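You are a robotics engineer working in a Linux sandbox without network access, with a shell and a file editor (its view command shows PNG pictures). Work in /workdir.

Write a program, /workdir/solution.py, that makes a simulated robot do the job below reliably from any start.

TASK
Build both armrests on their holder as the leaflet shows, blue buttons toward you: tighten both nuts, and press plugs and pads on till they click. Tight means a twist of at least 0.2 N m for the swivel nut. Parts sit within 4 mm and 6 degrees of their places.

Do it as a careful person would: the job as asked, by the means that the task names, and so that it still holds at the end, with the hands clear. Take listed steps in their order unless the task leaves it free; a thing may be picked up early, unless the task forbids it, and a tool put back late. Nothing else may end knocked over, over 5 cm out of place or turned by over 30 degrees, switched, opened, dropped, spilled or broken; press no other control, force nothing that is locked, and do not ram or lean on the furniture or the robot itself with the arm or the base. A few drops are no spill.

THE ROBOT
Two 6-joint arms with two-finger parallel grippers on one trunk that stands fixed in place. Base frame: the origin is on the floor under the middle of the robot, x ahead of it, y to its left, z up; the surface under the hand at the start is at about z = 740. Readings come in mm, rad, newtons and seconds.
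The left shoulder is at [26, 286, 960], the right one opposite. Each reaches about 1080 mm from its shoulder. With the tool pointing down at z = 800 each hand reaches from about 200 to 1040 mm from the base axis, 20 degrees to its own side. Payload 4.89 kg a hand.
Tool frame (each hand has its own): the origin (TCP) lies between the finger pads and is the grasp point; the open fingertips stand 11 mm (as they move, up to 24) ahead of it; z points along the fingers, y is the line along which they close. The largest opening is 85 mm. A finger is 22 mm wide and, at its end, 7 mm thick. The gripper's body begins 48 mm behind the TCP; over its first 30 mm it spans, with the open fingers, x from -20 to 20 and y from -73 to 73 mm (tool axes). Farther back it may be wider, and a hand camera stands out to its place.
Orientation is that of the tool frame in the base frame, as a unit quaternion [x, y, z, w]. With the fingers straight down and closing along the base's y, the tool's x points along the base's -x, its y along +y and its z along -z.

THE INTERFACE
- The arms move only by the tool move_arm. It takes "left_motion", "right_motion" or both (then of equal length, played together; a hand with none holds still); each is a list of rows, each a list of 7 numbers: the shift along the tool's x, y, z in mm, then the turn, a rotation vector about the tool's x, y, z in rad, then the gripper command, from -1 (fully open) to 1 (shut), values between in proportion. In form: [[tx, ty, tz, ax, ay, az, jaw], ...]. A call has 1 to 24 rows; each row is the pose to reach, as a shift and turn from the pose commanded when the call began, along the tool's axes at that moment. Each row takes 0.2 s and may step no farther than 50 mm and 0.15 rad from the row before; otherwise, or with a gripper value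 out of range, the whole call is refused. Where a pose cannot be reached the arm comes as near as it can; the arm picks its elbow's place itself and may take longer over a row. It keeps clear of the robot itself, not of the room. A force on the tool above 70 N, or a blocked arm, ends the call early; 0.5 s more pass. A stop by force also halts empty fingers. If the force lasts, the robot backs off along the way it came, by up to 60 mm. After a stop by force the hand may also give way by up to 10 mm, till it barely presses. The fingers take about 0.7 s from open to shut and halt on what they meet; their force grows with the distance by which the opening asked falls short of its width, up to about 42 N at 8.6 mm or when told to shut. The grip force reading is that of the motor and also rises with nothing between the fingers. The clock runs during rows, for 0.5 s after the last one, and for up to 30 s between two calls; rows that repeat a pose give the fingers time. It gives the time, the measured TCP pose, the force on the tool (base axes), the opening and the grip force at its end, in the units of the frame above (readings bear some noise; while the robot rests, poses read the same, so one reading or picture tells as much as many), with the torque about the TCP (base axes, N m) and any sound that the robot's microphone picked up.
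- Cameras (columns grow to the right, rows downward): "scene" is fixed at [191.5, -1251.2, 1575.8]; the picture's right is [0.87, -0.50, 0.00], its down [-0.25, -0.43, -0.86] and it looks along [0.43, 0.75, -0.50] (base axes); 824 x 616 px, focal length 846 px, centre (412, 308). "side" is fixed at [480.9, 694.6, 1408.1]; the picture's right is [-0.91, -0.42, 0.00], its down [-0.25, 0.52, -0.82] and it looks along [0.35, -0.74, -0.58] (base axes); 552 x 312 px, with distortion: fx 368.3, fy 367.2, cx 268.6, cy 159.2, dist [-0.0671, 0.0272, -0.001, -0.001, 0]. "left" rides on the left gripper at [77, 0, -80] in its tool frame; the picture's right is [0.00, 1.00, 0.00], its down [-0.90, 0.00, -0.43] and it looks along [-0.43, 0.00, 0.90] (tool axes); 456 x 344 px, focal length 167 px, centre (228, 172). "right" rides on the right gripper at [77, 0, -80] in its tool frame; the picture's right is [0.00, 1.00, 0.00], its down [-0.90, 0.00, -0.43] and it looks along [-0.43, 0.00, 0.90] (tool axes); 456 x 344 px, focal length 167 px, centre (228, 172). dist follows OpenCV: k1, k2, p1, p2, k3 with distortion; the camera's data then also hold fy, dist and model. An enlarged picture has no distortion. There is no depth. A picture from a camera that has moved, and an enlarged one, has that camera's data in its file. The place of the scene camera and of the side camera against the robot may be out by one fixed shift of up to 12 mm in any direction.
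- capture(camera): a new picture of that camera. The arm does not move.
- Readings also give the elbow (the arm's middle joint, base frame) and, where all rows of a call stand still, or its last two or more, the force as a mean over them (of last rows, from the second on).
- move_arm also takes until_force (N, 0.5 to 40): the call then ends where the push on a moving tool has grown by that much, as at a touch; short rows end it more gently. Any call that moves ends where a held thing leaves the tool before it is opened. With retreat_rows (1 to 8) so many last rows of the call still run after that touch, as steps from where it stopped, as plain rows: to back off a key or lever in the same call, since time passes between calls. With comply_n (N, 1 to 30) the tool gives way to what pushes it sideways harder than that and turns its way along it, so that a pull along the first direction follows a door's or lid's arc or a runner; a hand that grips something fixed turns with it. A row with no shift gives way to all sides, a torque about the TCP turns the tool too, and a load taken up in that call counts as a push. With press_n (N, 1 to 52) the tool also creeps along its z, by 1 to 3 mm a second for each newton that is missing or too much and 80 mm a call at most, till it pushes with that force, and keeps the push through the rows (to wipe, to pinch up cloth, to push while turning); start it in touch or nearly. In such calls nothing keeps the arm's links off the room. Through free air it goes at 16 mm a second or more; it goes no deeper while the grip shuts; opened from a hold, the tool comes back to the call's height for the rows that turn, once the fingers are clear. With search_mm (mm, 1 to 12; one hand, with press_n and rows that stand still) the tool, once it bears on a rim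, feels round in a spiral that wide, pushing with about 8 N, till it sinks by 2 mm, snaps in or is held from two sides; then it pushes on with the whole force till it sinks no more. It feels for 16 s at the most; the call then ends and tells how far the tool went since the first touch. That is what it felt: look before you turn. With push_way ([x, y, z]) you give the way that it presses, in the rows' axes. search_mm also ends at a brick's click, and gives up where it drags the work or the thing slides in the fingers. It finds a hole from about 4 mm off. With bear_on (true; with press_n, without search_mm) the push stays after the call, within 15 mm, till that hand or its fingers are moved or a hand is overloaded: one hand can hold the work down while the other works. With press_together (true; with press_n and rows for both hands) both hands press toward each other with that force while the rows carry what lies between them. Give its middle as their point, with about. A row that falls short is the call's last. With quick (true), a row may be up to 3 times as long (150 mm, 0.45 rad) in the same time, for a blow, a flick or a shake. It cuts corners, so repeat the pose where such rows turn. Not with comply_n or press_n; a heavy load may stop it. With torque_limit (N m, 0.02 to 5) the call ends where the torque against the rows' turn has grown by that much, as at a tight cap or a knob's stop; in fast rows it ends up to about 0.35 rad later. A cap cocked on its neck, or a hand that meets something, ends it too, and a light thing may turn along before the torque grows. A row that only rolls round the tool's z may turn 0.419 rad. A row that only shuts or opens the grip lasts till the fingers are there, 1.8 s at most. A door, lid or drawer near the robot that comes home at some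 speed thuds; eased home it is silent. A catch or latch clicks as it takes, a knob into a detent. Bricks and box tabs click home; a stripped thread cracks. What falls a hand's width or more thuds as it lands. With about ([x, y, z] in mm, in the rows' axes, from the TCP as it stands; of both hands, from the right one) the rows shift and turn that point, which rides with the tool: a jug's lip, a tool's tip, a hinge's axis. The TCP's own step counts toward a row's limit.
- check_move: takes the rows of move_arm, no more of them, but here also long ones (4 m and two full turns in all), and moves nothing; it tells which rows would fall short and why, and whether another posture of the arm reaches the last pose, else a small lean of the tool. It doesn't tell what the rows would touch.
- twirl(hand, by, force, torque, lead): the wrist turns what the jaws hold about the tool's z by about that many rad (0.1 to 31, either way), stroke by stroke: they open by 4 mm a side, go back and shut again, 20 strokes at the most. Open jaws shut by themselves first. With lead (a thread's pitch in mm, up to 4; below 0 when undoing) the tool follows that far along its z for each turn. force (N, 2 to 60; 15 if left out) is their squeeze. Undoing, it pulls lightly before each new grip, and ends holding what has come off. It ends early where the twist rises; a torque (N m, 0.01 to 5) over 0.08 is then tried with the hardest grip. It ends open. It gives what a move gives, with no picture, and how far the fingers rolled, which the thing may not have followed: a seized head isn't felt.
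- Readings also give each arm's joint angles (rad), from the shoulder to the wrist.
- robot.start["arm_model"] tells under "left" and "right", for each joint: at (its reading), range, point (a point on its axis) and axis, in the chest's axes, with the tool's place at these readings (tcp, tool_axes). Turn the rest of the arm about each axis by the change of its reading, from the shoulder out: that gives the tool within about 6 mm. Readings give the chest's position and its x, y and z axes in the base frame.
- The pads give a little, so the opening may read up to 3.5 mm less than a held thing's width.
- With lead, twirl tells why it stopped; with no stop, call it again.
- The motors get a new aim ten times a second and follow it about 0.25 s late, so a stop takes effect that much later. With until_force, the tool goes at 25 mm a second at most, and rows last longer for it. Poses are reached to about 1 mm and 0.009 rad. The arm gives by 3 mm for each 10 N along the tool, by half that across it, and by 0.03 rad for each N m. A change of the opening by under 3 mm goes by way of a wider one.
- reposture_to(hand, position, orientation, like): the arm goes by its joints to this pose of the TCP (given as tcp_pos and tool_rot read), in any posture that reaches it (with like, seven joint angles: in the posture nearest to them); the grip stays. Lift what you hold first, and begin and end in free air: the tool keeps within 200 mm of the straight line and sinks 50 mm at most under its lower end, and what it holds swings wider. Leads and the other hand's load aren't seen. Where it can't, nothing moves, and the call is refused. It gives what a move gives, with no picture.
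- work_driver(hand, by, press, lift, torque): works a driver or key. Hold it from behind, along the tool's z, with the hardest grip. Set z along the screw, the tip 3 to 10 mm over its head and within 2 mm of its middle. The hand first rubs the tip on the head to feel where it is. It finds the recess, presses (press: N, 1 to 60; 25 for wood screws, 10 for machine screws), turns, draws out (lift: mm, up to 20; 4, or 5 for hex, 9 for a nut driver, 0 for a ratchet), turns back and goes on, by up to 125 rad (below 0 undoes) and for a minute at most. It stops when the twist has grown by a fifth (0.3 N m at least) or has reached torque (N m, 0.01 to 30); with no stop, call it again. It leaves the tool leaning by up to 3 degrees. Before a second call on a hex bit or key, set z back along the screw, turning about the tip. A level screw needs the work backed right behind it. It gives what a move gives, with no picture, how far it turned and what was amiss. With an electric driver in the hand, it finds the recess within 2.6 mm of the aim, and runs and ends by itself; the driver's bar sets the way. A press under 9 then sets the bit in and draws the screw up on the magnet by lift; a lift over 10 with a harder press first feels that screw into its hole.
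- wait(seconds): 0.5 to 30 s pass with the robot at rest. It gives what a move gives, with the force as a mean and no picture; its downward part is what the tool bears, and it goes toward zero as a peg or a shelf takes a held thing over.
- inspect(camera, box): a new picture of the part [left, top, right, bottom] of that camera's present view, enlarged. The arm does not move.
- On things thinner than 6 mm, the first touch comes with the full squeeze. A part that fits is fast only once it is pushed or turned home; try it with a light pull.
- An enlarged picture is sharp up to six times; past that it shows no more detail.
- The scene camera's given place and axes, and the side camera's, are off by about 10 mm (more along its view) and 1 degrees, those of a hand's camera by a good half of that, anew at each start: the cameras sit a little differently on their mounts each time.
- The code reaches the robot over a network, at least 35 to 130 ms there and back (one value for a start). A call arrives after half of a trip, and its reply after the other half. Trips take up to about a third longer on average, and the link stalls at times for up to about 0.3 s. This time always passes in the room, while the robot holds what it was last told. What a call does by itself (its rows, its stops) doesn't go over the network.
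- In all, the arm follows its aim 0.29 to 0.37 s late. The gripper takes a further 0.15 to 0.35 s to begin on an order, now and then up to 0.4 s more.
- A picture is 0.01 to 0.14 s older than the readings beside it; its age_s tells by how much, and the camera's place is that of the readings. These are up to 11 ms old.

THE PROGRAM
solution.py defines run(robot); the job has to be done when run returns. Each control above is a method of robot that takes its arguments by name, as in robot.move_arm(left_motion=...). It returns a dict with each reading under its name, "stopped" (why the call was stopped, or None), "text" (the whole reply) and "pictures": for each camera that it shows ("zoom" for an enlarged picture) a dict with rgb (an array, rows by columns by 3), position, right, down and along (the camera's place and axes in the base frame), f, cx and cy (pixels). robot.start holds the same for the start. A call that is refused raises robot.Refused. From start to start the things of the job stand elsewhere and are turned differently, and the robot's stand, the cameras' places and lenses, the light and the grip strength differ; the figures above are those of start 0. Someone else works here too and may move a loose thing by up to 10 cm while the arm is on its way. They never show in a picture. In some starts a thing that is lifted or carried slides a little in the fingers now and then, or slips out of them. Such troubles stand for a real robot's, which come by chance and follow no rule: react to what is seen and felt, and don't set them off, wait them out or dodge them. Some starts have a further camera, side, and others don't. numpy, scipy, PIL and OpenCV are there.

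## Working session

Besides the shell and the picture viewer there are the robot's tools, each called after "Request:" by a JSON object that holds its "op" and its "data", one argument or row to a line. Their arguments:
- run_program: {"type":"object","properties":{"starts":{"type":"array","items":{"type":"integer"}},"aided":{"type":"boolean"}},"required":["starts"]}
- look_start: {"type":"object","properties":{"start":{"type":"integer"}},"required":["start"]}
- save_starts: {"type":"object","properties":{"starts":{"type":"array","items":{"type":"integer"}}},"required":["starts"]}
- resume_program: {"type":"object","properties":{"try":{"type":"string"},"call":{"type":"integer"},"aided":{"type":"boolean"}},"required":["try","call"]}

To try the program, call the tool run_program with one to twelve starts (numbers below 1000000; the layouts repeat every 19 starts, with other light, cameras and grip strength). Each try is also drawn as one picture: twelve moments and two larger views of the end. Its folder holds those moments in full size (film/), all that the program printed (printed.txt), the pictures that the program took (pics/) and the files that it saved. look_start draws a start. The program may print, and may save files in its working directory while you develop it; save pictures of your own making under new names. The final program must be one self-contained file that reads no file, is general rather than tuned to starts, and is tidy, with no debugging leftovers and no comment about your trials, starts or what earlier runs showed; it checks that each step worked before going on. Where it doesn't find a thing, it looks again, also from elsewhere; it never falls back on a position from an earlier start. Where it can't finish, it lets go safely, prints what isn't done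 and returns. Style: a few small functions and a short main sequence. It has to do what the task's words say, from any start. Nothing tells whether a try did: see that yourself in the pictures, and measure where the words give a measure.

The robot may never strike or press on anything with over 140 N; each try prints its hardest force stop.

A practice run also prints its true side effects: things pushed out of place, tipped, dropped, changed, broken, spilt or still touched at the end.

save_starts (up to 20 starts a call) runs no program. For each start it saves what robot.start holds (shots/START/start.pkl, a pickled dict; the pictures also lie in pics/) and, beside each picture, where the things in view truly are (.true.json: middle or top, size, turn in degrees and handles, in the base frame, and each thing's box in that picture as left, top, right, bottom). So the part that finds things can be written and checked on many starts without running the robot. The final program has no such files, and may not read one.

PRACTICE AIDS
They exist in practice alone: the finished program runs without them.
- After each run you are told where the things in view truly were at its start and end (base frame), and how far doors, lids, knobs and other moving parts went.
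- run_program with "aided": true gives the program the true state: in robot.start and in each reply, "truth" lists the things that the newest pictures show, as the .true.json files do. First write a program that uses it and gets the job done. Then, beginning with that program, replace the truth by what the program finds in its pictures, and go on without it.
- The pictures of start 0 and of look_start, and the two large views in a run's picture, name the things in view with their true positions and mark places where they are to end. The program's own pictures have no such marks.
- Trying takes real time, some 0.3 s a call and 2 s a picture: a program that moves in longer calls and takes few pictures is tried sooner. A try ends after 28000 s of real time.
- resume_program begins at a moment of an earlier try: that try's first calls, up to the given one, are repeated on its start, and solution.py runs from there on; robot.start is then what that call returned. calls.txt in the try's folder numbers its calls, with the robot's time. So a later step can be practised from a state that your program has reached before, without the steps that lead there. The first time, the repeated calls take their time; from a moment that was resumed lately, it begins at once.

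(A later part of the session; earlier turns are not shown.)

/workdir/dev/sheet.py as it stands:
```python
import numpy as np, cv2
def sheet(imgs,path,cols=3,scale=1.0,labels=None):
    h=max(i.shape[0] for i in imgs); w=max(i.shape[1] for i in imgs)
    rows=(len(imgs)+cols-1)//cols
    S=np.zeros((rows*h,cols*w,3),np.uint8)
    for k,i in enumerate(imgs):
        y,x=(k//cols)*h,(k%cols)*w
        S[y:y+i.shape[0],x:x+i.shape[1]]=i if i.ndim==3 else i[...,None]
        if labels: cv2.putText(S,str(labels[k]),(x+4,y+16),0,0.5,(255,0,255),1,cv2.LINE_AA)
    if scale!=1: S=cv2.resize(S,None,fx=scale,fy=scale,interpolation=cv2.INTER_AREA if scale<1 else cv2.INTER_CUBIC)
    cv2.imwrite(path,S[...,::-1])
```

```bash
cd /workdir; cat src/a_geo.py src/b_parts.py
```

```text
"""Builds two armrests on their holder. Lengths are in mm, angles in degrees, poses are 4 x 4 matrices."""
from dataclasses import dataclass
from functools import lru_cache
from itertools import product

import cv2
import numpy as np
from numpy.linalg import inv, norm
from scipy.ndimage import maximum_filter
from scipy.spatial.transform import Rotation

TABLE = 739.7


class Unfinished(Exception):
    """A step of the job could not be done."""


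# ---------------------------------------------------------------- geometry

def pose(x=0.0, y=0.0, z=0.0, yaw=0.0, pitch=0.0, roll=0.0):
    angles = np.radians([yaw, pitch, roll])
    (a, b, c), (u, v, w) = np.cos(angles), np.sin(angles)
    return np.array([[a * b, a * v * w - u * c, a * v * c + u * w, x],
                     [u * b, u * v * w + a * c, u * v * c - a * w, y],
                     [-v, b * w, b * c, z], [0, 0, 0, 1]])


def apply(T, points):
    return np.asarray(points) @ T[:3, :3].T + T[:3, 3]


def raised(T, height):
    return pose(z=height) @ T


def unit(v):
    return v / (norm(v, axis=-1, keepdims=True) + 1e-9)


def twist(T):
    """Shift and rotation vector of a pose."""
    return np.r_[T[:3, 3], Rotation.from_matrix(T[:3, :3]).as_rotvec()]


def placed(position, rotation):
    T = np.eye(4)
    T[:3, 3], T[:3, :3] = position, rotation.as_matrix()
    return T


def between(A, B, share):
    step = share * twist(inv(A) @ B)
    return A @ placed(step[:3], Rotation.from_rotvec(step[3:]))


def ring(z, length, width=None, radius=None, x=0.0, y=0.0):
    """The 28 corners of a level rounded rectangle or circle."""
    width = width or length
    radius = radius or width / 2
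    angle = np.radians(np.repeat([0, 90, 180, 270], 7) + np.tile(np.linspace(0.5, 89.5, 7), 4))
    c, s = np.cos(angle), np.sin(angle)
    return np.c_[x + np.sign(c) * (length / 2 - radius) + radius * c,
                 y + np.sign(s) * (width / 2 - radius) + radius * s, np.full(28, z)]


def block(bottom, top, length, width=None, radius=None, x=0.0, y=0.0, bevel=0.0):
    width = width or length
    radius = radius or width / 2
    rings = [ring(z, length, width, radius, x, y) for z in (bottom, top - bevel)]
    if bevel:
        rings.append(ring(top, length - 2 * bevel, width - 2 * bevel, max(radius - bevel, 0.3), x, y))
    return rings


class Shape:
    """Convex solids, each a stack of rings, and marks: the rims of holes in faces that look up."""

    def __init__(self, solids, marks=()):
        edges, self.solids = [], []
        cap = np.tile([0, 0, 1.0], (1, 28, 1))
        for k, rings in enumerate(solids):
            V = np.array(rings)
            W = np.roll(V, -1, 1)
            side = unit(np.cross(W[:-1] - V[:-1] + W[1:] - V[1:], V[1:] - V[:-1]))
            N = np.concatenate([-cap, side, cap])
            flags = np.zeros((len(V), 28, 2)) + [0, k]
            edges.append(np.dstack([V[:-1], V[1:], side, np.roll(side, 1, 1), flags[1:]]))
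            flags[-1, :, 0] = 1
            edges.append(np.dstack([V, W, N[:-1], N[1:], flags]))
            D = (N * np.concatenate([V[:1], V[:-1], V[-1:]])).sum(-1)
            self.solids.append((N.reshape(-1, 3)[27:-27], D.ravel()[27:-27], V.reshape(-1, 3)))
        edges += [np.c_[m, np.roll(m, -1, 0), cap[0], cap[0], np.tile([2, -1], (28, 1))] for m in marks]
        E = np.concatenate([e.reshape(-1, 14) for e in edges])
        length = norm(E[:, 3:6] - E[:, :3], axis=1)
        count = np.ceil(length / 1.5).astype(int).clip(1)
        share = np.concatenate([(np.arange(n) + 0.5) / n for n in count])[:, None]
        E = np.repeat(E, count, 0)
        self.points = E[:, :3] * (1 - share) + E[:, 3:6] * share
        self.tangent, self.sides = unit(E[:, 3:6] - E[:, :3]), (E[:, 6:9], E[:, 9:12])
        self.crease, self.owner = E[:, 12], E[:, 13]
        self.weight = np.repeat(length / count, count) * np.maximum(self.crease, 1)
        self.middle = (self.points.min(0) + self.points.max(0)) / 2
        self.radius = norm(self.points - self.middle, axis=1).max()
        self.skin = self.points[np.unique(np.round(self.points / 12), axis=0, return_index=True)[1]]

    def visible(self, eye):
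        """Indices of the edge points that are seen from the eye."""
        sight = eye - self.points
        first, second = ((sight * side).sum(1) > 0 for side in self.sides)
        seen = np.flatnonzero((first != second) | (second & (self.crease > 0)))
        for k, (N, D, _) in enumerate(self.solids):
            rate = sight[seen] @ N.T + 1e-9
            t = (D - 0.3 - self.points[seen] @ N.T) / rate
            hidden = np.where(rate < 0, t, 0).max(1).clip(0) < np.where(rate > 0, t, 1).min(1)
            seen = seen[~hidden | (self.owner[seen] == k)]
        return seen

    def distance(self, points):
        return np.min([(points @ N.T - D).max(1) for N, D, _ in self.solids], axis=0)


# ---------------------------------------------------------------- the things of the job

SHAPES = dict(
    holder=Shape([block(0, 11.2, 100, 254, 6)] + [block(11.2, 26, 8, y=y, bevel=2) for y in (-65, -37, 37, 65)],
                 [ring(12, 8.2, x=x, y=y) for x in (-39, 39) for y in (-116, 116)]),
    leaflet=Shape([[ring(0, 200, 420, 0.1, x=100), ring(257, 0.4, 420, 0.1, x=148.5)]]),
    column=Shape([block(0, 8.5, 50, 91, 7, y=-26.6), block(8.5, 112, 40, 20, 3.3, bevel=2)],
                 [ring(112, 34, 14, 0.1), ring(8.5, 9.1, y=-30), ring(8.5, 9.1, y=-58)]),
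    collar=Shape([block(0, 15.5, 58, 34, 10)], [ring(15.5, 43.1, 21.3, 0.1)]),
    plug=Shape([block(9.4, 21, 45, 23, 4, bevel=2.9), block(0, 9.4, 33.9, 13.8, 1)]),
    sleeve=Shape([block(0, 76, 57.6, 35.7, 10),
                  [ring(76, 57.6, 35.7, 10), ring(112.4, 103.5, 45.8, 14), ring(122.3, 103.5, 45.8, 14)],
                  block(122.3, 162, 8, bevel=1)], [ring(122.3, 17.4, 17.4, 0.1, x=-37.4)]),
    latch=Shape([block(0, 18.7, 16, 16, 1.6), block(18.7, 27, 8, bevel=2)]),
    disc=Shape([block(0, 7.3, 40)], [ring(7.3, 8.8)]),
    plate=Shape([block(0, 9.5, 150, 48, 15.3)] + [block(9.5, 19, 10, x=x, bevel=1.6) for x in (-60, 60)],
                [ring(9.5, 8.8, x=x) for x in (-37, 0, 37)]),
    spacer=Shape([block(0, 7.6, 22, bevel=0.6)], [ring(7.6, 10.4)]),
    nut=Shape([block(4.1, 13.8, 25.8, bevel=1.35), block(0, 4.1, 18.4)], [ring(13.8, 8.5), ring(13.8, 12.1)]),
    pad=Shape([[ring(0, 214, 57, 24), ring(18.5, 214, 57, 24), ring(26, 209, 52, 21.6), ring(29.5, 198, 41, 16)]]),
)
```

```bash
cd /workdir; cat src/c_view.py src/d_arm.py
```

```text
# ---------------------------------------------------------------- seeing

def edge_field(rgb):
    """Edge strength, with the edge's direction doubled, as two channels."""
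    rgb = rgb.astype(np.float32)
    grey = rgb.mean(2, keepdims=True)
    smooth = cv2.GaussianBlur(grey + 2 * (rgb - grey), (0, 0), 0.8)
    Z = ((cv2.Scharr(smooth, -1, 1, 0) + 1j * cv2.Scharr(smooth, -1, 0, 1)) ** 2).mean(-1) / 1024
    Z /= (cv2.GaussianBlur(grey, (0, 0), 8) + 30) ** 2
    Z /= (np.abs(Z) + 0.02 ** 2) ** 0.8
    Z = np.dstack([Z.real, Z.imag]).astype(np.float32)
    return 2.5 * (Z - cv2.GaussianBlur(Z, (0, 0), 3))


def doubled(normal):
    return np.c_[normal[:, 0] ** 2 - normal[:, 1] ** 2, 2 * normal[:, 0] * normal[:, 1]]


class View:
    """A picture and its camera's pose, corrected by the camera's mount."""

    def __init__(self, picture, mount):
        axes = np.array([picture["right"], picture["down"], picture["along"]]).T
        self.given = placed(picture["position"], Rotation.from_matrix(axes))
        self.T = self.given @ mount
        self.focal, self.centre = picture["f"], np.array([picture["cx"], picture["cy"]]) - 0.5
        self.rgb = np.asarray(picture["rgb"])
        self.field = edge_field(self.rgb)

    def project(self, points, T=np.eye(4)):
        q = apply(inv(self.T) @ T, points)
        return self.centre + self.focal * q[..., :2] / np.maximum(q[..., 2:], 1)

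    def holds(self, pixels):
        return ((pixels > 3) & (pixels < np.array(self.rgb.shape[1::-1]) - 4)).all(-1)

    def match(self, shape, T, reach):
        """For the shape's visible edge points: the nearest picture edge, its normal, a weight and its strength."""
        seen = shape.visible((inv(T) @ self.T)[:3, 3])
        points = shape.points[seen]
        pixels = self.project(points, T)
        along = self.project(points + shape.tangent[seen], T) - pixels
        normal = unit(along) @ [[0, 1], [-1, 0]]
        steps = np.arange(-reach - 1, reach + 1.01, 0.2)
        probes = (pixels + steps[:, None, None] * normal).astype(np.float32)
        edge = (cv2.remap(self.field, probes, None, cv2.INTER_LINEAR) * doubled(normal)).sum(-1)
        peak = (edge[1:-1] > edge[:-2]) & (edge[1:-1] >= edge[2:])
        edge = edge[1:-1] * peak * np.exp(-0.5 * (steps[1:-1, None] / reach) ** 2)
        weight = shape.weight[seen] * norm(along, axis=1) * self.holds(pixels) / 3
        return points, pixels + steps[edge.argmax(0) + 1, None] * normal, normal, weight, edge.max(0).clip(0, 1)


def refine(scene, sigma, reaches):
    """Fits x, of prior spread sigma, so that the (view, shape, pose) of scene(x) lie on the pictures' edges."""
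    sigma = np.array(sigma, float)
    x, free = np.zeros(len(sigma)), np.flatnonzero(sigma)
    for reach in reaches:
        found = [view.match(shape, T, reach) for view, shape, T in scene(x)]

        def misfit(x):
            return np.concatenate([((view.project(points, T) - pixels) * normal).sum(1)
                                   for (view, _, T), (points, pixels, normal, _, _) in zip(scene(x), found)])

        length, strength = (np.concatenate([match[k] for match in found]) for k in (3, 4))
        error = misfit(x)
        slope = np.array([(misfit(x + d) - error) / 0.01 for d in 0.01 * np.eye(len(x))[free]])
        step, prior = np.zeros(len(free)), sigma[free] ** -2
        for _ in range(5):
            weighted = slope * length * strength / (1 + ((error + step @ slope) / (0.4 * reach)) ** 2)
            step = -np.linalg.solve(weighted @ slope.T + np.diag(prior), weighted @ error + prior * x[free])
        x[free] += step
    return x, length @ strength / (length.sum() + 1e-9)


def fit(views, name, T, sigma, reaches=(6, 4, 2.5, 1.5, 1.5)):
    """Refines a thing's pose by shifts and turns in the base's axes; gives it with a score."""
    shape = SHAPES[name]
    pivot = pose(*apply(T, shape.middle))
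    local = inv(pivot) @ T
    x, score = refine(lambda x: [(view, shape, pivot @ pose(*x) @ local) for view in views], sigma, reaches)
    return pivot @ pose(*x) @ local, score


def from_above(views, corner, size, cell, z):
    """The views' edges, laid on a level grid at height z and averaged."""
    total, count = np.zeros((*size, 2), np.float32), np.full(size, 0.3, np.float32)
    grid = np.dstack([corner + cell * np.indices(size)[::-1].transpose(1, 2, 0), np.full(size, z)])
    for view in views:
        pixels = view.project(grid).astype(np.float32)
        inside = view.holds(pixels)
        if inside.any():
            box = tuple(slice(i.min(), i.max() + 1) for i in np.nonzero(inside))
            blur = 0.4 * cell * view.focal / (view.T[2, 3] - z)
            flat = cv2.remap(cv2.GaussianBlur(view.rgb, (0, 0), blur), pixels[box], None, cv2.INTER_LINEAR,
                             borderMode=cv2.BORDER_REPLICATE)
            total[box] += edge_field(flat) * inside[box][..., None]
            count += inside
    return total / count[..., None]


def candidates(views, name, rests, area, number):
    """The poses in the area at which the thing's outline, seen from above, matches best."""
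    shape = SHAPES[name]
    cell = np.clip(shape.radius / 16, 1.5, 5)
    rim = int(shape.radius / cell) + 2
    rows, columns = ((area[1] - area[0])[::-1] / cell).astype(int)
    level = lru_cache(None)(lambda k: from_above(views, area[0] - rim * cell, (rows + 2 * rim, columns + 2 * rim),
                                                 cell, TABLE + 2 * cell * k))
    strength = lru_cache(None)(lambda k, turn: level(k) @ np.float32([np.cos(turn * np.pi / 6), np.sin(turn * np.pi / 6)]))
    best, which = np.zeros((rows, columns), np.float32), np.zeros((rows, columns), int)
    for index, rest in enumerate(rests):
        seen = shape.visible(apply(inv(rest), [0, 0, 3000]))
        along = shape.tangent[seen] @ rest[:2, :3].T
        weight = np.cumsum(shape.weight[seen] * norm(along, axis=1))
        picks = np.searchsorted(weight, (np.arange(80) + 0.5) / 80 * weight[-1])
        total = np.zeros_like(best)
        for (x, y, z), (u, v) in zip(apply(rest, shape.points[seen[picks]]), along[picks]):
            edges = strength(round((z - TABLE) / (2 * cell)), round(np.arctan2(u, -v) * 12 / np.pi) % 12)
            total += edges[rim + round(y / cell):, rim + round(x / cell):][:rows, :columns]
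        which[total > best] = index
        best = np.maximum(best, total)
    peaks = np.argwhere((best == maximum_filter(best, rim)) & (best > 0))
    peaks = sorted(peaks, key=lambda peak: -best[tuple(peak)])[:number]
    return [pose(*(area[0] + cell * peak[::-1])) @ rests[which[tuple(peak)]] for peak in peaks]


def colour(view, name, T):
    """A thing's lightness, redness and yellowness against what lies around it."""
    mask = np.zeros(view.rgb.shape[:2], np.uint8)
    cv2.fillConvexPoly(mask, cv2.convexHull(view.project(SHAPES[name].solids[0][2], T).round().astype(np.int32)), 1)
    around = cv2.dilate(mask, np.ones((81, 81))) > mask
    if not (mask.any() and around.any()):
        return np.zeros(3)
    r, g, b = np.log((np.median(view.rgb[mask > 0], 0) + 20) / (np.median(view.rgb[around], 0) + 20))
    return np.array([(r + g + b) / 3, r - g, g - b])


# ---------------------------------------------------------------- moving

OPEN = 85.0
CAMERA = placed([77, 0, -80], Rotation.from_matrix([[0, -0.9022, -0.4312], [1, 0, 0], [0, -0.4312, 0.9022]]))


@dataclass(eq=False)
class Thing:
    name: str
    T: np.ndarray = None


def fingertip(opening):
    """How far the fingertips stand ahead of the TCP."""
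    return np.sqrt(57.5 ** 2 - (opening / 2 - 5.5) ** 2) - 33


@lru_cache(None)
def hand_balls(opening):
    """Rows of x, y, z and radius that cover the gripper and its camera, in the tool's frame."""
    y, z = opening / 2, fingertip(opening)
    finger = [(x, y + out, z - back, 2.5) for x in (-11, 0, 11) for out in (0, 7) for back in (2.5, 12, 22)]
    finger += [(0, y + 13, z - 32, 14), (0, y / 2 + 36, z - 56, 20), (0, 52, -72, 23)]
    finger += [(x, out, -56, 8) for x in (-12, 0, 12) for out in (0, 14, 28)]
    body = [(0, 0, -back, 42) for back in (105, 140, 175, 210, 270)]
    body += [(-36, 0, -100, 26), (82, 0, -97, 26), (50, 0, -115, 18)]
    return np.r_[finger, np.multiply(finger, [1, -1, 1, 1]), body]


def posture(side, T):
    """For tool poses: the reach to spare, the arm's bearing, the last joint's angle and points along the links."""
    shoulder = np.array([60, 420 * side, 960])
    wrist = T[..., :3, 3] - 242 * T[..., :3, 2]
    x, y = wrist[..., 0] - shoulder[0], wrist[..., 1] - shoulder[1]
    bearing = np.arctan2(y, x) + np.arcsin(134 * side / np.hypot(x, y).clip(135))
    across = np.stack([-np.sin(bearing), np.cos(bearing), 0 * bearing], -1)
    ahead = unit(np.cross(T[..., :3, 2], across))
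    roll = np.arctan2((T[..., :3, 1] * ahead).sum(-1), -(T[..., :3, 0] * ahead).sum(-1))
    bend = wrist - 100 * ahead
    end = bend + 134 * side * across
    span = norm(end - shoulder, axis=-1)
    rise = np.sqrt((817 ** 2 - span ** 2).clip(0))[..., None] / 2
    elbow = (shoulder + end) / 2 + rise * np.cross(unit(end - shoulder), across)
    links = [wrist, (wrist + bend) / 2, bend, (bend + end) / 2] + [end + (elbow - end) * k / 7 for k in range(8)]
    return 817 - span, np.degrees(bearing), np.degrees(roll), np.stack(links, -2)


def within_reach(side, T):
    """The poses, drawn toward the shoulder as far as the arm needs."""
    T = np.array(T)
    for _ in range(4):
        lack = (2 - posture(side, T)[0]).clip(0)
        T[..., :2, 3] -= lack[..., None] * unit(T[..., :2, 3] - [60, 420 * side])
    return T


def sweep(side, A, B):
    """Closely spaced poses from A to B, turning the way round that the wrist allows."""
    start = Rotation.from_matrix(A[:3, :3])
    turn = Rotation.from_matrix(B[:3, :3]) * start.inv()
    yaw = 2 * np.arctan2(*turn.as_quat()[2:])
    swing = (Rotation.from_rotvec([0, 0, -yaw]) * turn).as_rotvec()
    _, bearing, roll, _ = posture(side, np.array([A, B]))
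    yaw += 2 * np.pi * round((np.diff(bearing - roll)[0] - np.degrees(yaw)) / 360)
    shift = B[:3, 3] - A[:3, 3]
    share = np.linspace(0, 1, 2 + int(max(norm(shift) / 12, np.hypot(yaw, norm(swing)) / 0.04)))[:, None]
    path = np.tile(A, (len(share), 1, 1))
    path[:, :3, 3] += share * shift
    path[:, :3, :3] = (Rotation.from_rotvec(share * [0, 0, yaw]) * Rotation.from_rotvec(share * swing) * start).as_matrix()
    return within_reach(side, path)


def is_clear(side, path, opening, things, margin=0.0, load=None):
    """Whether the arm, with the points of its load, keeps off the table and the things all along the path."""
    _, _, roll, links = posture(side, path)
    local = hand_balls(round(opening))
    if load is not None:
        local = np.r_[local, np.c_[load, np.zeros(len(load))]]
    centres = np.concatenate([local[:, :3] @ path[:, :3, :3].transpose(0, 2, 1) + path[:, None, :3, 3], links], 1)
    room = np.tile(np.r_[local[:, 3], np.full(links.shape[1], 50)], len(path)) + margin
    centres = centres.reshape(-1, 3)
    if np.abs(roll).max() > 171 or (centres[:, 2] - room).min() < TABLE:
        return False
    for thing in things:
        shape = SHAPES[thing.name]
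        near = norm(centres - apply(thing.T, shape.middle), axis=1) < shape.radius + room
        if near.any() and (shape.distance(apply(inv(thing.T), centres[near])) < room[near]).any():
            return False
    return True


def route(side, A, B, opening, things, load=None):
    """The lowest clear way from A to B as three legs: up, across and down. None if there is none."""
    rises = (0, 25, 50, 80, 120, 170, 220, 280)
    for margin in (20, 8):
        for first, last in sorted(product(rises, rises), key=sum):
            up, down = within_reach(side, [raised(A, first), raised(B, last)])
            legs = [sweep(side, A, up), sweep(side, up, down), sweep(side, down, B)]
            if (is_clear(side, legs[1], opening, things, margin, load)
                    and all(is_clear(side, leg, opening, things, -3, load) for leg in legs[::2])):
                return legs
    return None


class Arm:
    def __init__(self, robot, name, side):
        self.robot, self.name, self.side = robot, name, side
        self.opening, self.mount, self.heard = OPEN, np.eye(4), ""
        self.read(robot.start)
        self.aim = self.T

    def read(self, reply):
        self.T = placed(reply[self.name + "_tcp_pos"], Rotation.from_quat(reply[self.name + "_tool_rot"]))
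        self.width, self.force = reply[self.name + "_grip_width"], np.array(reply[self.name + "_ft_force"])
        self.heard += "".join(line for line in reply["text"].splitlines() if line.startswith("heard"))
        return reply

    def play(self, poses, **options):
        """Runs the poses as rows, and tells whether they ran without a stop."""
        for k in range(0, len(poses), 20):
            batch = poses[k:k + 20]
            rows = [[*twist(inv(self.aim) @ T).tolist(), float(1 - 2 * self.opening / OPEN)] for T in batch]
            if self.read(self.robot.move_arm(**{self.name + "_motion": rows}, **options))["stopped"]:
                self.aim = self.T
                return False
            self.aim = batch[-1]
        self.aim = between(self.aim, self.T, 1 if {"press_n", "comply_n"} & set(options) else 0.35)
        return True

    def follow(self, legs, step=45, rest=0, **options):
        """Runs along closely spaced poses in rows of up to step mm, pausing between the legs."""
        poses, last = [], self.aim
        for leg in (leg for leg in legs if len(legs) == 1 or not np.allclose(leg[0], leg[-1], atol=0.01)):
            poses += poses[-1:]
            for T, following in zip(leg, [*leg[1:], None]):
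                jump = None if following is None else twist(inv(last) @ following)
                if jump is None or norm(jump[:3]) > step or norm(jump[3:]) > 0.13:
                    count = int(np.ceil(norm(T[:3, 3] - last[:3, 3]) / step))
                    poses += [between(last, T, k / count) for k in range(1, count)] + [T]
                    last = T
        return self.play(poses + [last] * (rest or not poses), **options)

    def go(self, goal, step=45, rest=0, **options):
        return self.follow([sweep(self.side, self.aim, goal)], step, rest, **options)

    def grip(self, opening):
        self.opening = min(opening, OPEN)
        return self.play([self.aim])

    def view(self, point, radius):
        """A picture of the hand's camera, enlarged to show that far round the point."""
        q = apply(inv(self.T @ CAMERA), point)
        half = np.array([228 / 172, 1]) * np.clip(167 * radius * norm(q) / q[2] ** 2, 29, 172)
        centre = np.clip([228, 172] + 167 * q[:2] / q[2], half, [456, 344] - half)
        reply = self.robot.inspect(camera=self.name, box=[*(centre - half).tolist(), *(centre + half).tolist()])
        return View(reply["pictures"]["zoom"], self.mount)


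def sight_pose(side, point, distance, turn=0, lean=-10, off=8):
    """A tool pose whose camera sees the point beside the fingers; it leans outward as far as reach needs."""
    bearing = np.degrees(np.arctan2(point[1] - 420 * side, point[0] - 60)) + 8 * side
    T = pose(0, 0, 0, bearing + turn, 180 - lean - off) @ pose(z=-distance) @ pose(pitch=off) @ inv(pose(*CAMERA[:3, 3]))
    options = [pose(*point, bearing, -more) @ pose(yaw=-bearing) @ T for more in range(0, 62, 2)]
    return next((T for T in options if posture(side, T)[0] > 10), within_reach(side, options[-1]))
```

```bash
cd /workdir; cat src/t_survey.py dev/load.py; cat src/t4.py
```

```text
import pickle
np.set_printoptions(precision=2,suppress=True,linewidth=170)
OUT=[]
_view=Arm.view
def view(self,point,radius,tag=None):
    v=_view(self,point,radius); OUT.append(dict(arm=self.name,tag=tag,rgb=v.rgb,position=v.given[:3,3],right=v.given[:3,0],down=v.given[:3,1],along=v.given[:3,2],f=v.focal,cx=v.centre[0]+.5,cy=v.centre[1]+.5)); return v
Arm.view=view
def park(a): a.go(pose(420,500*a.side,1080,0,180))
def calibrate(arm,H):
    views=[]
    for turn,lean,off in ((0,30,5),(80,0,15),(0,-20,15),(-80,0,10)):
        arm.go(sight_pose(arm.side,H[:3,3],340,turn,lean,off),rest=2); views.append(arm.view(H[:3,3],140,'cal'))
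    def scene(x):
        for v in views: v.T=v.given@pose(*x[:6])
        return [(v,SHAPES['holder'],H@pose(*x[6:])) for v in views]
    x,s=refine(scene,[4,4,4,1,1,1,10,10,.3,3],(14,9,6,4,2.5,1.5,1.5)); print('cal',x,round(s,2),(H@pose(*x[6:]))[:3,3])
    arm.mount=pose(*x[:6]); return H@pose(*x[6:])
def main(robot):
    L,R=Arm(robot,'left',1),Arm(robot,'right',-1)
    park(L)
    P=np.array([800,-50,TABLE]); R.go(sight_pose(-1,P,520),rest=2); v=R.view(P,220,'holder')
    c=[fit([v],'holder',T,(5,5,0,3),(4,3,2,1.5)) for T in candidates([v],'holder',[pose(z=TABLE,yaw=y) for y in range(-90,90,5)],np.array([[600,-300],[1000,200.]]),5)]
    H=max(c,key=lambda c:c[1]*(colour(v,'holder',c[0])[2]>.06))[0]
    for a in (R,L):
        H=calibrate(a,H)
        pts=[(x,y) for y in ((-90,-355,-620) if a.side<0 else (175,440)) for x in (540,780,1020)]; pts[3:6]=pts[3:6][::-1]
        for x,y in pts:
            P=np.array([x,y,TABLE]); T=sight_pose(a.side,P,480)
            if not a.go(T,rest=2): print('stop',P)
            a.view(P,200,'survey')
            if norm(a.T[:3,3]-T[:3,3])>4: print('short',P,a.T[:3,3]-T[:3,3])
        park(a)
    OUT.append(dict(tag='end',H=H,left=L.mount,right=R.mount))
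def run(robot):
    try: main(robot)
    finally: pickle.dump(OUT,open('views.pkl','wb'))
import sys,pickle,time,glob,json; sys.path.insert(0,'/workdir/dev')
import os
exec(''.join(open('/workdir/src/'+f).read() for f in ('a_geo.py','b_parts.py','c_view.py','d_arm.py','e_find.py','f_plan.py') if os.path.exists('/workdir/src/'+f)))
from sheet import sheet
np.set_printoptions(precision=1,suppress=True,linewidth=170)
def load(start):
    O=pickle.load(open(glob.glob(f'/workdir/runs/01[23]_start{start}/views.pkl')[0],'rb')); E=O[-1]
    return [View(p,E[p['arm']]) for p in O if p['tag']=='survey'],E,O
def truth(start):
    out=[]
    for t in json.load(open(f'/workdir/shots/{start%19}/pics/000_scene.true.json'))['things']:
        n=t['name'].split()[-1]
        out.append((n,pose(*t['centre'][:2],TABLE,t['yaw']-90)@pose(0,26.6) if n=='column' else pose(*t['centre'][:2],TABLE,t['yaw']+90)))
    return out
def draw(view, name, T, scale=1, colour=(0,255,0), im=None):
    shape=SHAPES[name]
    if im is None: im = cv2.resize(view.rgb, None, fx=scale, fy=scale, interpolation=cv2.INTER_CUBIC)
    uv=view.project(shape.points[shape.visible((inv(T)@view.T)[:3,3])],T)
    for u in (uv[view.holds(uv)] + 0.5) * scale - 0.5:
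        cv2.circle(im, (int(u[0] * 16), int(u[1] * 16)), 6, colour, -1, cv2.LINE_AA, 4)
    return im
def six(T): return np.r_[T[:3,3],Rotation.from_matrix(T[:3,:3]).as_euler('ZYX',degrees=True)]
def push(a,goal,depth,force=10,step=3):
    a.go(up(goal,-depth),step=step,until_force=force); a.say('in',goal)
def calibrate(a,H):
    views=[]; phi=np.degrees(np.arctan2(H[1,3]-420*a.side,H[0,3]-60))+8*a.side
    for yaw,lean,off in ((0,30,5),(80,5,15),(0,-5,15),(-80,-5,10)):
        T=pose(*H[:3,3],phi+yaw,180-lean)@pose(pitch=-off)@pose(z=-330)@pose(pitch=off)@pose(-77,0,80)
        while ik(a.side,T)[0]<5: T[:2,3]-=5*unit(T[:2,3]-[60,420*a.side])
        a.go(T,rest=2); views.append(a.zoom(H[:3,3],140))
    def scene(x):
        for v in views: v.T=v.given@pose(*x[:6])
        return [(v,SHAPES['holder'],H@pose(*x[6:])) for v in views]
    x,s=refine(np.zeros(10),[4,4,4,1,1,1,10,10,.3,3],scene,(14,9,6,4,2.5,1.5,1.5)); print('cal',x.round(2).tolist(),s)
    a.mount=pose(*x[:6]); return H@pose(*x[6:])
def check(a,name,T,sig):
    T=fit(a,name,T,sig)
    if a.score<.2: raise SystemError(name)
    return T
def main(robot):
    a=Arm(robot,'right'); b=Arm(robot,'left')
    b.go(pose(450,520,1060,0,180))
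    ST=calibrate(a,pose(800,-160,TABLE))@pose(0,-95,12)
    T=pose(1006,-613.5,TABLE,-36)@pose(0,27); P=ST@pose(yaw=180,z=14)
    goal=P@inv(fetch(a,'column',T,P,-20,180,60,778))
    line_up(a,goal)
    push(a,goal,17)
    leave(a,'column')
    C=check(a,'column',ST@pose(yaw=180),(2,2,2,2))@pose(yaw=180)
    P=C@pose(z=112)
    goal=P@inv(fetch(a,'collar',pose(744,-409,TABLE,158-180),P))
    line_up(a,goal)
    push(a,goal,68,10,5)
    leave(a,'collar',h=90)
    check(a,'collar',ST@pose(z=9.5),(2,2,2,2))
    goal=P@inv(fetch(a,'plug',pose(708.3,-128.8,TABLE,24),P))
    line_up(a,goal)
    a.go(goal,press_n=25,rest=4); a.say('press',goal)
    leave(a,'plug')
    check(a,'plug',ST@pose(z=102.6),(2,2,2,2))
    P=C@pose(z=123.6)
    goal=P@inv(fetch(a,'sleeve',pose(856,-696.5,TABLE,144),P,hover=60))
    line_up(a,goal)
    push(a,goal,15); 
    for k in range(3):
        push(a,goal,105,12,6)
        if a.force[2]>8: break
    leave(a,'sleeve',h=70)
    S=check(a,'sleeve',C@pose(z=24.5),(2,2,2,2))
    P=S@pose(-37.4,0,122.3)
    goal=P@inv(fetch(a,'latch',pose(929,-498,TABLE,20),P,over=20))
    line_up(a,goal)
    push(a,goal,20)
    leave(a,'latch',h=70)
    fit(a,'latch',P@pose(z=-11),(2,2,4,2))
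    P=S@pose(z=162)
    goal=P@inv(fetch(a,'disc',pose(839,-464,TABLE,0),P))
    line_up(a,goal)
    push(a,goal,43)
    leave(a,'disc',h=70)
    check(a,'disc',S@pose(z=122.3),(2,2,2,0))
    goal=P@inv(fetch(a,'plate',pose(895,-370,TABLE,13),P))
    line_up(a,goal)
    push(a,goal,35)
    leave(a,'plate',h=70)
    check(a,'plate',S@pose(z=130.3),(2,2,2,2))
    goal=P@inv(fetch(a,'spacer',pose(682,-310,TABLE,0),P))
    line_up(a,goal)
    push(a,goal,26)
    leave(a,'spacer',h=70)
    check(a,'spacer',S@pose(z=140),(2,2,2,0))
    goal=P@inv(fetch(a,'nut',pose(761.8,-333.4,TABLE,0),P))
    line_up(a,goal)
    push(a,goal,16,5,2)
```

```bash
cd /workdir; cat src/m0.py; tail -8 src/t4.py; cat dev/sheet.py dev/leaf.py; cat shots/0/pics/000_scene.true.json | head -60; ls runs/010_start0 runs/010_start0/pics | head -40
```

```text
import pickle
TABLE=739.7
SHAPES = dict(
    holder=Shape([block(0,12,100,254,6)]+[block(12,26,8,y=y,bevel=2) for y in (-65,-37,37,65)],[ring(12,8.2,x=x,y=y) for x in (-39,39) for y in (-116,116)]),
    column=Shape([block(0,8.5,50,91,7,y=-26.6),block(8.5,112,40,20,3.3,bevel=2)],[ring(112,34,14,.1),ring(8.5,9.1,y=-30),ring(8.5,9.1,y=-58)]),
    collar=Shape([block(0,15.5,58,34,10)],[ring(15.5,43.1,21.3,.1)]),
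    plug=Shape([block(9.4,21,45,23,4,bevel=2.9),block(0,9.4,33.9,13.8,1)]),
    sleeve=Shape([block(0,76,57.6,35.7,10),[ring(76,57.6,35.7,10),ring(112.4,103.5,45.8,14),ring(122.3,103.5,45.8,14)],block(122.3,162,8,bevel=1)],[ring(122.3,17.4,17.4,.1,x=-37.4)]),
    latch=Shape([block(0,18.7,16,16,1.6),block(18.7,27,8,bevel=2)]),
    disc=Shape([block(0,7.3,40)],[ring(7.3,8.8)]),
    plate=Shape([block(0,9.5,150,48,15.3)]+[block(9.5,19,10,x=x,bevel=1.6) for x in (-60,60)],[ring(9.5,8.8,x=x) for x in (-37,0,37)]),
    spacer=Shape([block(0,7.6,22,bevel=.6)],[ring(7.6,10.4)]),
    nut=Shape([block(4.1,13.8,25.8,bevel=1.35),block(0,4.1,18.4)],[ring(13.8,8.5),ring(13.8,12.1)]),
    pad=Shape([[ring(0,214,57,24),ring(18.5,214,57,24),ring(26,209,52,21.6),ring(29.5,198,41,16)]]),
)
CAMERA=np.array([[0,-.9022,-.4312,77],[1,0,0,0],[0,-.4312,.9022,-80],[0,0,0,1]])
def tip(w): return np.sqrt(57.5**2-(w/2-5.5)**2)-33
def twist(T): return np.r_[T[:3,3],Rotation.from_matrix(T[:3,:3]).as_rotvec()]
def untwist(v):
    T=np.eye(4); T[:3,:3]=Rotation.from_rotvec(v[3:]).as_matrix(); T[:3,3]=v[:3]; return T
def six(T): return np.r_[T[:3,3],Rotation.from_matrix(T[:3,:3]).as_euler('ZYX',degrees=True)]
def up(T,z): return pose(z=z)@T
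def ik(side,T):
    a=T[:3,2]; W=T[:3,3]-242*a-[60,420*side,960]
    phi=np.arctan2(W[1],W[0])+np.arcsin(134*side/np.hypot(*W[:2]))
    n=np.array([-np.sin(phi),np.cos(phi),0]); b=unit(np.cross(a,n))
    return 817-np.linalg.norm(W-100*b+134*side*n), np.degrees(np.arctan2(T[:3,1]@b,-T[:3,0]@b))
class Arm:
    def __init__(s,robot,hand):
        s.robot,s.hand,s.side=robot,hand,1 if hand=='left' else -1
        s.read(robot.start); s.aim=s.T; s.jaw=-1 if robot.start[hand+'_finger_force']<5 else 1; s.mount=np.eye(4)
        if s.jaw<0: s.jaw=max(-1,1-2*s.width/85)
    def read(s,r):
        s.r=r; s.T=np.eye(4); s.T[:3,3]=r[s.hand+'_tcp_pos']; s.T[:3,:3]=Rotation.from_quat(r[s.hand+'_tool_rot']).as_matrix()
        s.width=r[s.hand+'_grip_width']; s.force=np.array(r[s.hand+'_ft_force']); return r
    def call(s,rows,**kw):
        return s.read(s.robot.move_arm(**{s.hand+'_motion':[[float(v) for v in r]+[float(s.jaw)] for r in rows]},**kw))
    def go(s,*goals,step=48,rest=0,**kw):
        path=[];A=s.aim
        for B in goals:
            v=twist(inv(A)@B); n=int(max(1,np.ceil(np.linalg.norm(v[:3])/step),np.ceil(np.linalg.norm(v[3:])/.14)))
            path+=[A@untwist(v*k/n) for k in range(1,n+1)]; A=B
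        path+=path[-1:]*rest; A=s.aim
        for k in range(0,len(path),20):
            r=s.call([twist(inv(A)@T) for T in path[k:k+20]],**kw); A=path[min(k+19,len(path)-1)]
            if r['stopped']: break
        s.aim=s.T if r['stopped'] or 'press_n' in kw or 'comply_n' in kw else A@untwist(.35*twist(inv(A)@s.T))
        return r
    def grip(s,w):
        s.jaw=np.clip(1-2*w/85,-1,1); return s.call([np.zeros(6)])
    def zoom(s,P,radius):
        q=apply(inv(s.T@CAMERA),np.asarray(P,float)); u,v=[228,172]+167.1*q[:2]/q[2]
        h=np.clip(167.1*radius*np.linalg.norm(q)/q[2]**2,29,172); w=h*228/172
        u=np.clip(u,w,456-w); v=np.clip(v,h,344-h)
        pic=s.robot.inspect(camera=s.hand,box=[float(u-w),float(v-h),float(u+w),float(v+h)])['pictures']['zoom']
        PICS.append(dict(pic,tool=s.T,width=s.width)); return View(pic,s.mount)
    def say(s,tag,goal=None):
        r=s.r; print(f"{r['t']:.1f}",tag,'err' if goal is not None else 'at',six(s.T@inv(goal)@pose(*goal[:3,3]))-np.r_[goal[:3,3],0,0,0] if goal is not None else s.T[:3,3],'F',s.force,'w',s.width,r[s.hand+'_finger_force'],r['stopped'] or '',[l for l in r['text'].split('\n') if not l.startswith(('left','right','t:','chest','stopped'))])
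PICS=[]
np.set_printoptions(precision=1,suppress=True,linewidth=170)
GRIP=dict(column=(20,74),collar=(34,3),plug=(23,9),sleeve=(45.8,98),latch=(16,12),disc=(40,1.5),plate=(48,1.5),spacer=(22,1.5),nut=(25.8,4),pad=(57,4))
RAD=dict(column=90,collar=45,plug=35,sleeve=100,latch=25,disc=30,plate=90,spacer=22,nut=24,pad=120)
def grasp(name,lean=0,flip=0):
    w,zt=GRIP[name]
    return pose(z=zt+11*abs(np.sin(np.radians(lean))),yaw=flip)@pose(pitch=180-lean)@pose(z=-tip(w))
def fit(a,name,T,sig=(3,3,0,3),reaches=(12,8,5,3,2,1.5),tag=''):
    sh=SHAPES[name]; v=a.zoom(apply(T,(sh.P.min(0)+sh.P.max(0))/2),RAD[name])
    x,sc=refine(np.zeros(len(sig)),sig,lambda x:[(v,sh,T@pose(*x))],reaches)
    print('  fit',name,tag,x,round(sc,2),six(T@pose(*x))); a.score=sc; PICS[-1].update(mount=a.mount,name=name,T=T@pose(*x),T0=T,tag=tag)
    return T@pose(*x)
def fetch(a,name,T,target,lean=0,flip=0,hover=70,carry=790,over=20):
    G=grasp(name,lean,flip); w=GRIP[name][0]; rnd=0 if name in('disc','spacer','nut') else 3
    def hi(T,safe):
        T=T.copy(); T[2,3]=max(safe,T[2,3])
        while ik(a.side,T)[0]<5: T[:2,3]-=5*unit(T[:2,3]-[60,420*a.side])
        return T
    for attempt in range(3):
        a.jaw=-1; H=up(T@G,hover)
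        a.go(hi(a.aim,980),hi(H,980),H,rest=2)
        T=fit(a,name,T,(3,3,0,rnd))
        a.jaw=1-2*min(85,w+20)/85
        a.go(up(T@G,12),step=30)
        a.go(T@G)
        held=inv(a.T)@T
        a.grip(0); a.say('grip',T@G)
        z=max(carry,target[2,3]+over)+G[2,3]
        H=up(target@G,over)
        r=a.go(hi(a.aim,z),hi(H,z),H,rest=2); a.say('carried')
        if a.width>5: break
        th=[t for t in r['truth'] if name in t['name']]; a.jaw=-1; a.go(up(a.T,80)); r=a.robot.capture(camera='scene')
        th=min([t for t in r['truth'] if name in t['name']],key=lambda t:np.hypot(*(np.array(t['centre'][:2])-a.T[:2,3]))); print(th)
        T=pose(*th['centre'][:2],TABLE,th['yaw']-90)@pose(0,26.6 if name=='column' else 0)
    T2=fit(a,name,a.T@held,(2,2,1,rnd,1,1),(8,5,3,2,1.5),'held')
    return inv(a.T)@T2
def line_up(a,goal):
    for h in (8,4,2):
        a.go(up(goal,h)); a.say('over',up(goal,h))
def leave(a,name,w=None,h=60):
    a.grip(w or min(85,GRIP[name][0]+16)); a.say('open'); a.aim=a.T; a.go(up(a.T,h),rest=2)
ST=pose(800.15,-255.3,TABLE+12,0)
def run(robot):
    try: main(robot)
    except SystemError as e: print('abort',e)
    finally: pickle.dump(PICS,open('pics.pkl','wb'))
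MOUNT=np.array([[0.999896, -0.005808, 0.013205, -0.913814], [0.00576, 0.999977, 0.003659, 3.365927], [-0.013226, -0.003583, 0.999906, -0.52262], [0.0, 0.0, 0.0, 1.0]])
    goal=P@inv(fetch(a,'spacer',pose(682,-310,TABLE,0),P))
    line_up(a,goal)
    push(a,goal,26)
    leave(a,'spacer',h=70)
    check(a,'spacer',S@pose(z=140),(2,2,2,0))
    goal=P@inv(fetch(a,'nut',pose(761.8,-333.4,TABLE,0),P))
    line_up(a,goal)
    push(a,goal,16,5,2)
import numpy as np, cv2
def sheet(imgs,path,cols=3,scale=1.0,labels=None):
    h=max(i.shape[0] for i in imgs); w=max(i.shape[1] for i in imgs)
    rows=(len(imgs)+cols-1)//cols
    S=np.zeros((rows*h,cols*w,3),np.uint8)
    for k,i in enumerate(imgs):
        y,x=(k//cols)*h,(k%cols)*w
        S[y:y+i.shape[0],x:x+i.shape[1]]=i if i.ndim==3 else i[...,None]
        if labels: cv2.putText(S,str(labels[k]),(x+4,y+16),0,0.5,(255,0,255),1,cv2.LINE_AA)
    if scale!=1: S=cv2.resize(S,None,fx=scale,fy=scale,interpolation=cv2.INTER_AREA if scale<1 else cv2.INTER_CUBIC)
    cv2.imwrite(path,S[...,::-1])
import sys; sys.path.insert(0,'/workdir/dev')
import pickle; from sheet import sheet; from vis import *
V=pickle.load(open('/workdir/runs/006_start0/views.pkl','rb')); m1=np.load('/workdir/dev/m1r.npy')
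vs=[View(V['leaflet',i],m1) for i in (0,1)]
def tri(uvs):
    f=lambda P:np.concatenate([v.project(P)-u for v,u in zip(vs,uvs)])
    r=least_squares(f,[1100,-160,800.]); return r.x,r.fun
for uv in [((104,101),(134,45)),((312,101),(298,146)),((89,260),(58,212)),((322,260),(270,266))]: print(tri(uv))
def build(W,H): return [block(-2,0,H,W,.5,x=H/2)],[]
counts=Shape(*build(370,270)).counts
def scene(x):
    sh=Shape(*build(*x[:2]),counts=counts)
    return [(v,sh,pose(x[2],x[3],x[4],x[5],-x[6])) for v in vs]
x,s=refine([370,270,1015,-160,741,0,55],[9,9,9,9,.1,2,4],scene,(20,14,8,5,3,2,1.5)); print(x,s)
sheet([draw(v,sh,T,1.5) for v,sh,T in scene(x)],'/workdir/pics/a.png',2)
counts=Shape(*build(420,297)).counts
x,s=refine([420,297,1010,-191.7,740.3,0,60],[1,1,3,3,.1,1,2],scene,(4,3,2,1.5)); print(x,s)
sheet([draw(v,sh,T,1.5) for v,sh,T in scene(x)],'/workdir/pics/a.png',2)
{"time_s": 0.0, "things": [{"name": "armrest column", "centre": [1041.0, 284.0, 796.0], "size": [91.0, 50.0, 112.0], "yaw": 158.0, "tilt": 0, "foot_top_z": [740.0, 852.0], "box": [375, 175, 417, 230]}, {"name": "guide collar", "centre": [864.0, 235.0, 748.0], "size": [34.0, 58.0, 16.0], "yaw": 62.0, "tilt": 0, "foot_top_z": [740.0, 756.0], "box": [321, 240, 348, 254]}, {"name": "armrest sleeve", "centre": [854.0, 348.0, 821.0], "size": [46.0, 104.0, 162.0], "yaw": 2.0, "tilt": 0, "foot_top_z": [740.0, 902.0], "box": [288, 162, 324, 237]}, {"name": "swivel latch", "centre": [719.0, 41.0, 753.0], "size": [16.0, 16.0, 27.0], "yaw": 51.0, "tilt": 0, "foot_top_z": [740.0, 767.0], "box": [305, 296, 315, 310]}, {"name": "swivel disc", "centre": [661.0, -26.0, 744.0], "size": [40.0, 40.0, 8.0], "yaw": 126.0, "tilt": 0, "foot_top_z": [740.0, 748.0], "box": [285, 324, 307, 339]}, {"name": "swivel plate", "centre": [948.0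, 107.0, 749.0], "size": [48.0, 150.0, 19.0], "yaw": -91.0, "tilt": 0, "foot_top_z": [740.0, 759.0], "box": [363, 250, 433, 275]}, {"name": "brass spacer", "centre": [710.0, 231.0, 744.0], "size": [22.0, 22.0, 8.0], "yaw": -167.0, "tilt": 0, "foot_top_z": [740.0, 748.0], "box": [263, 262, 274, 270]}, {"name": "armrest column", "centre": [1006.0, -614.0, 796.0], "size": [91.0, 50.0, 112.0], "yaw": 54.0, "tilt": 0, "foot_top_z": [740.0, 852.0], "box": [651, 382, 697, 479]}, {"name": "guide collar", "centre": [744.0, -409.0, 748.0], "size": [34.0, 58.0, 16.0], "yaw": 68.0, "tilt": 0, "foot_top_z": [740.0, 756.0], "box": [429, 421, 468, 445]}, {"name": "armrest sleeve", "centre": [856.0, -697.0, 821.0], "size": [46.0, 104.0, 162.0], "yaw": 54.0, "tilt": 0, "foot_top_z": [740.0, 902.0], "box": [605, 436, 692, 542]}, {"name": "swivel latch", "centre": [929.0, -498.0, 753.0], "size": [16.0, 16.0, 27.0], "yaw": 110.0, "tilt": 0, "foot_top_z": [740.0, 767.0], "box": [574, 416, 589, 435]}, {"name": "swivel disc", "centre": [839.0, -464.0, 744.0], "size": [40.0, 40.0, 8.0], "yaw": -144.0, "tilt": 0, "foot_top_z": [740.0, 748.0], "box": [507, 425, 534, 446]}, {"name": "swivel plate", "centre": [895.0, -370.0, 749.0], "size": [48.0, 150.0, 19.0], "yaw": 103.0, "tilt": 0, "foot_top_z": [740.0, 759.0], "box": [475, 367, 551, 418]}, {"name": "brass spacer", "centre": [682.0, -310.0, 744.0], "size": [22.0, 22.0, 8.0], "yaw": 3.0, "tilt": 0, "foot_top_z": [740.0, 748.0], "box": [374, 407, 388, 419]}, {"name": "glide plug", "centre": [630.0, 201.0, 750.0], "size": [23.0, 45.0, 21.0], "yaw": -161.0, "tilt": 0, "foot_top_z": [740.0, 761.0], "box": [225, 270, 247, 287]}, {"name": "swivel nut", "centre": [773.0, 281.0, 747.0], "size": [26.0, 26.0, 14.0], "yaw": -164.0, "tilt": 0, "foot_top_z":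 [740.0, 754.0], "box": [281, 243, 293, 253]}]}runs/010_start0:
calls.txt
film
film.png
pics
pics.pkl
printed.txt
solution.py

runs/010_start0/pics:
082_zoom.json
082_zoom.png
086_zoom.json
086_zoom.png
094_zoom.json
094_zoom.png
105_zoom.json
105_zoom.png
108_zoom.json
108_zoom.png
114_zoom.json
114_zoom.png
122_zoom.json
122_zoom.png
124_zoom.json
124_zoom.png
130_zoom.json
130_zoom.png
138_zoom.json
138_zoom.png
140_zoom.json
140_zoom.png
146_zoom.json
146_zoom.png
154_zoom.json
154_zoom.png
156_zoom.json
156_zoom.png
162_zoom.json
162_zoom.png
```

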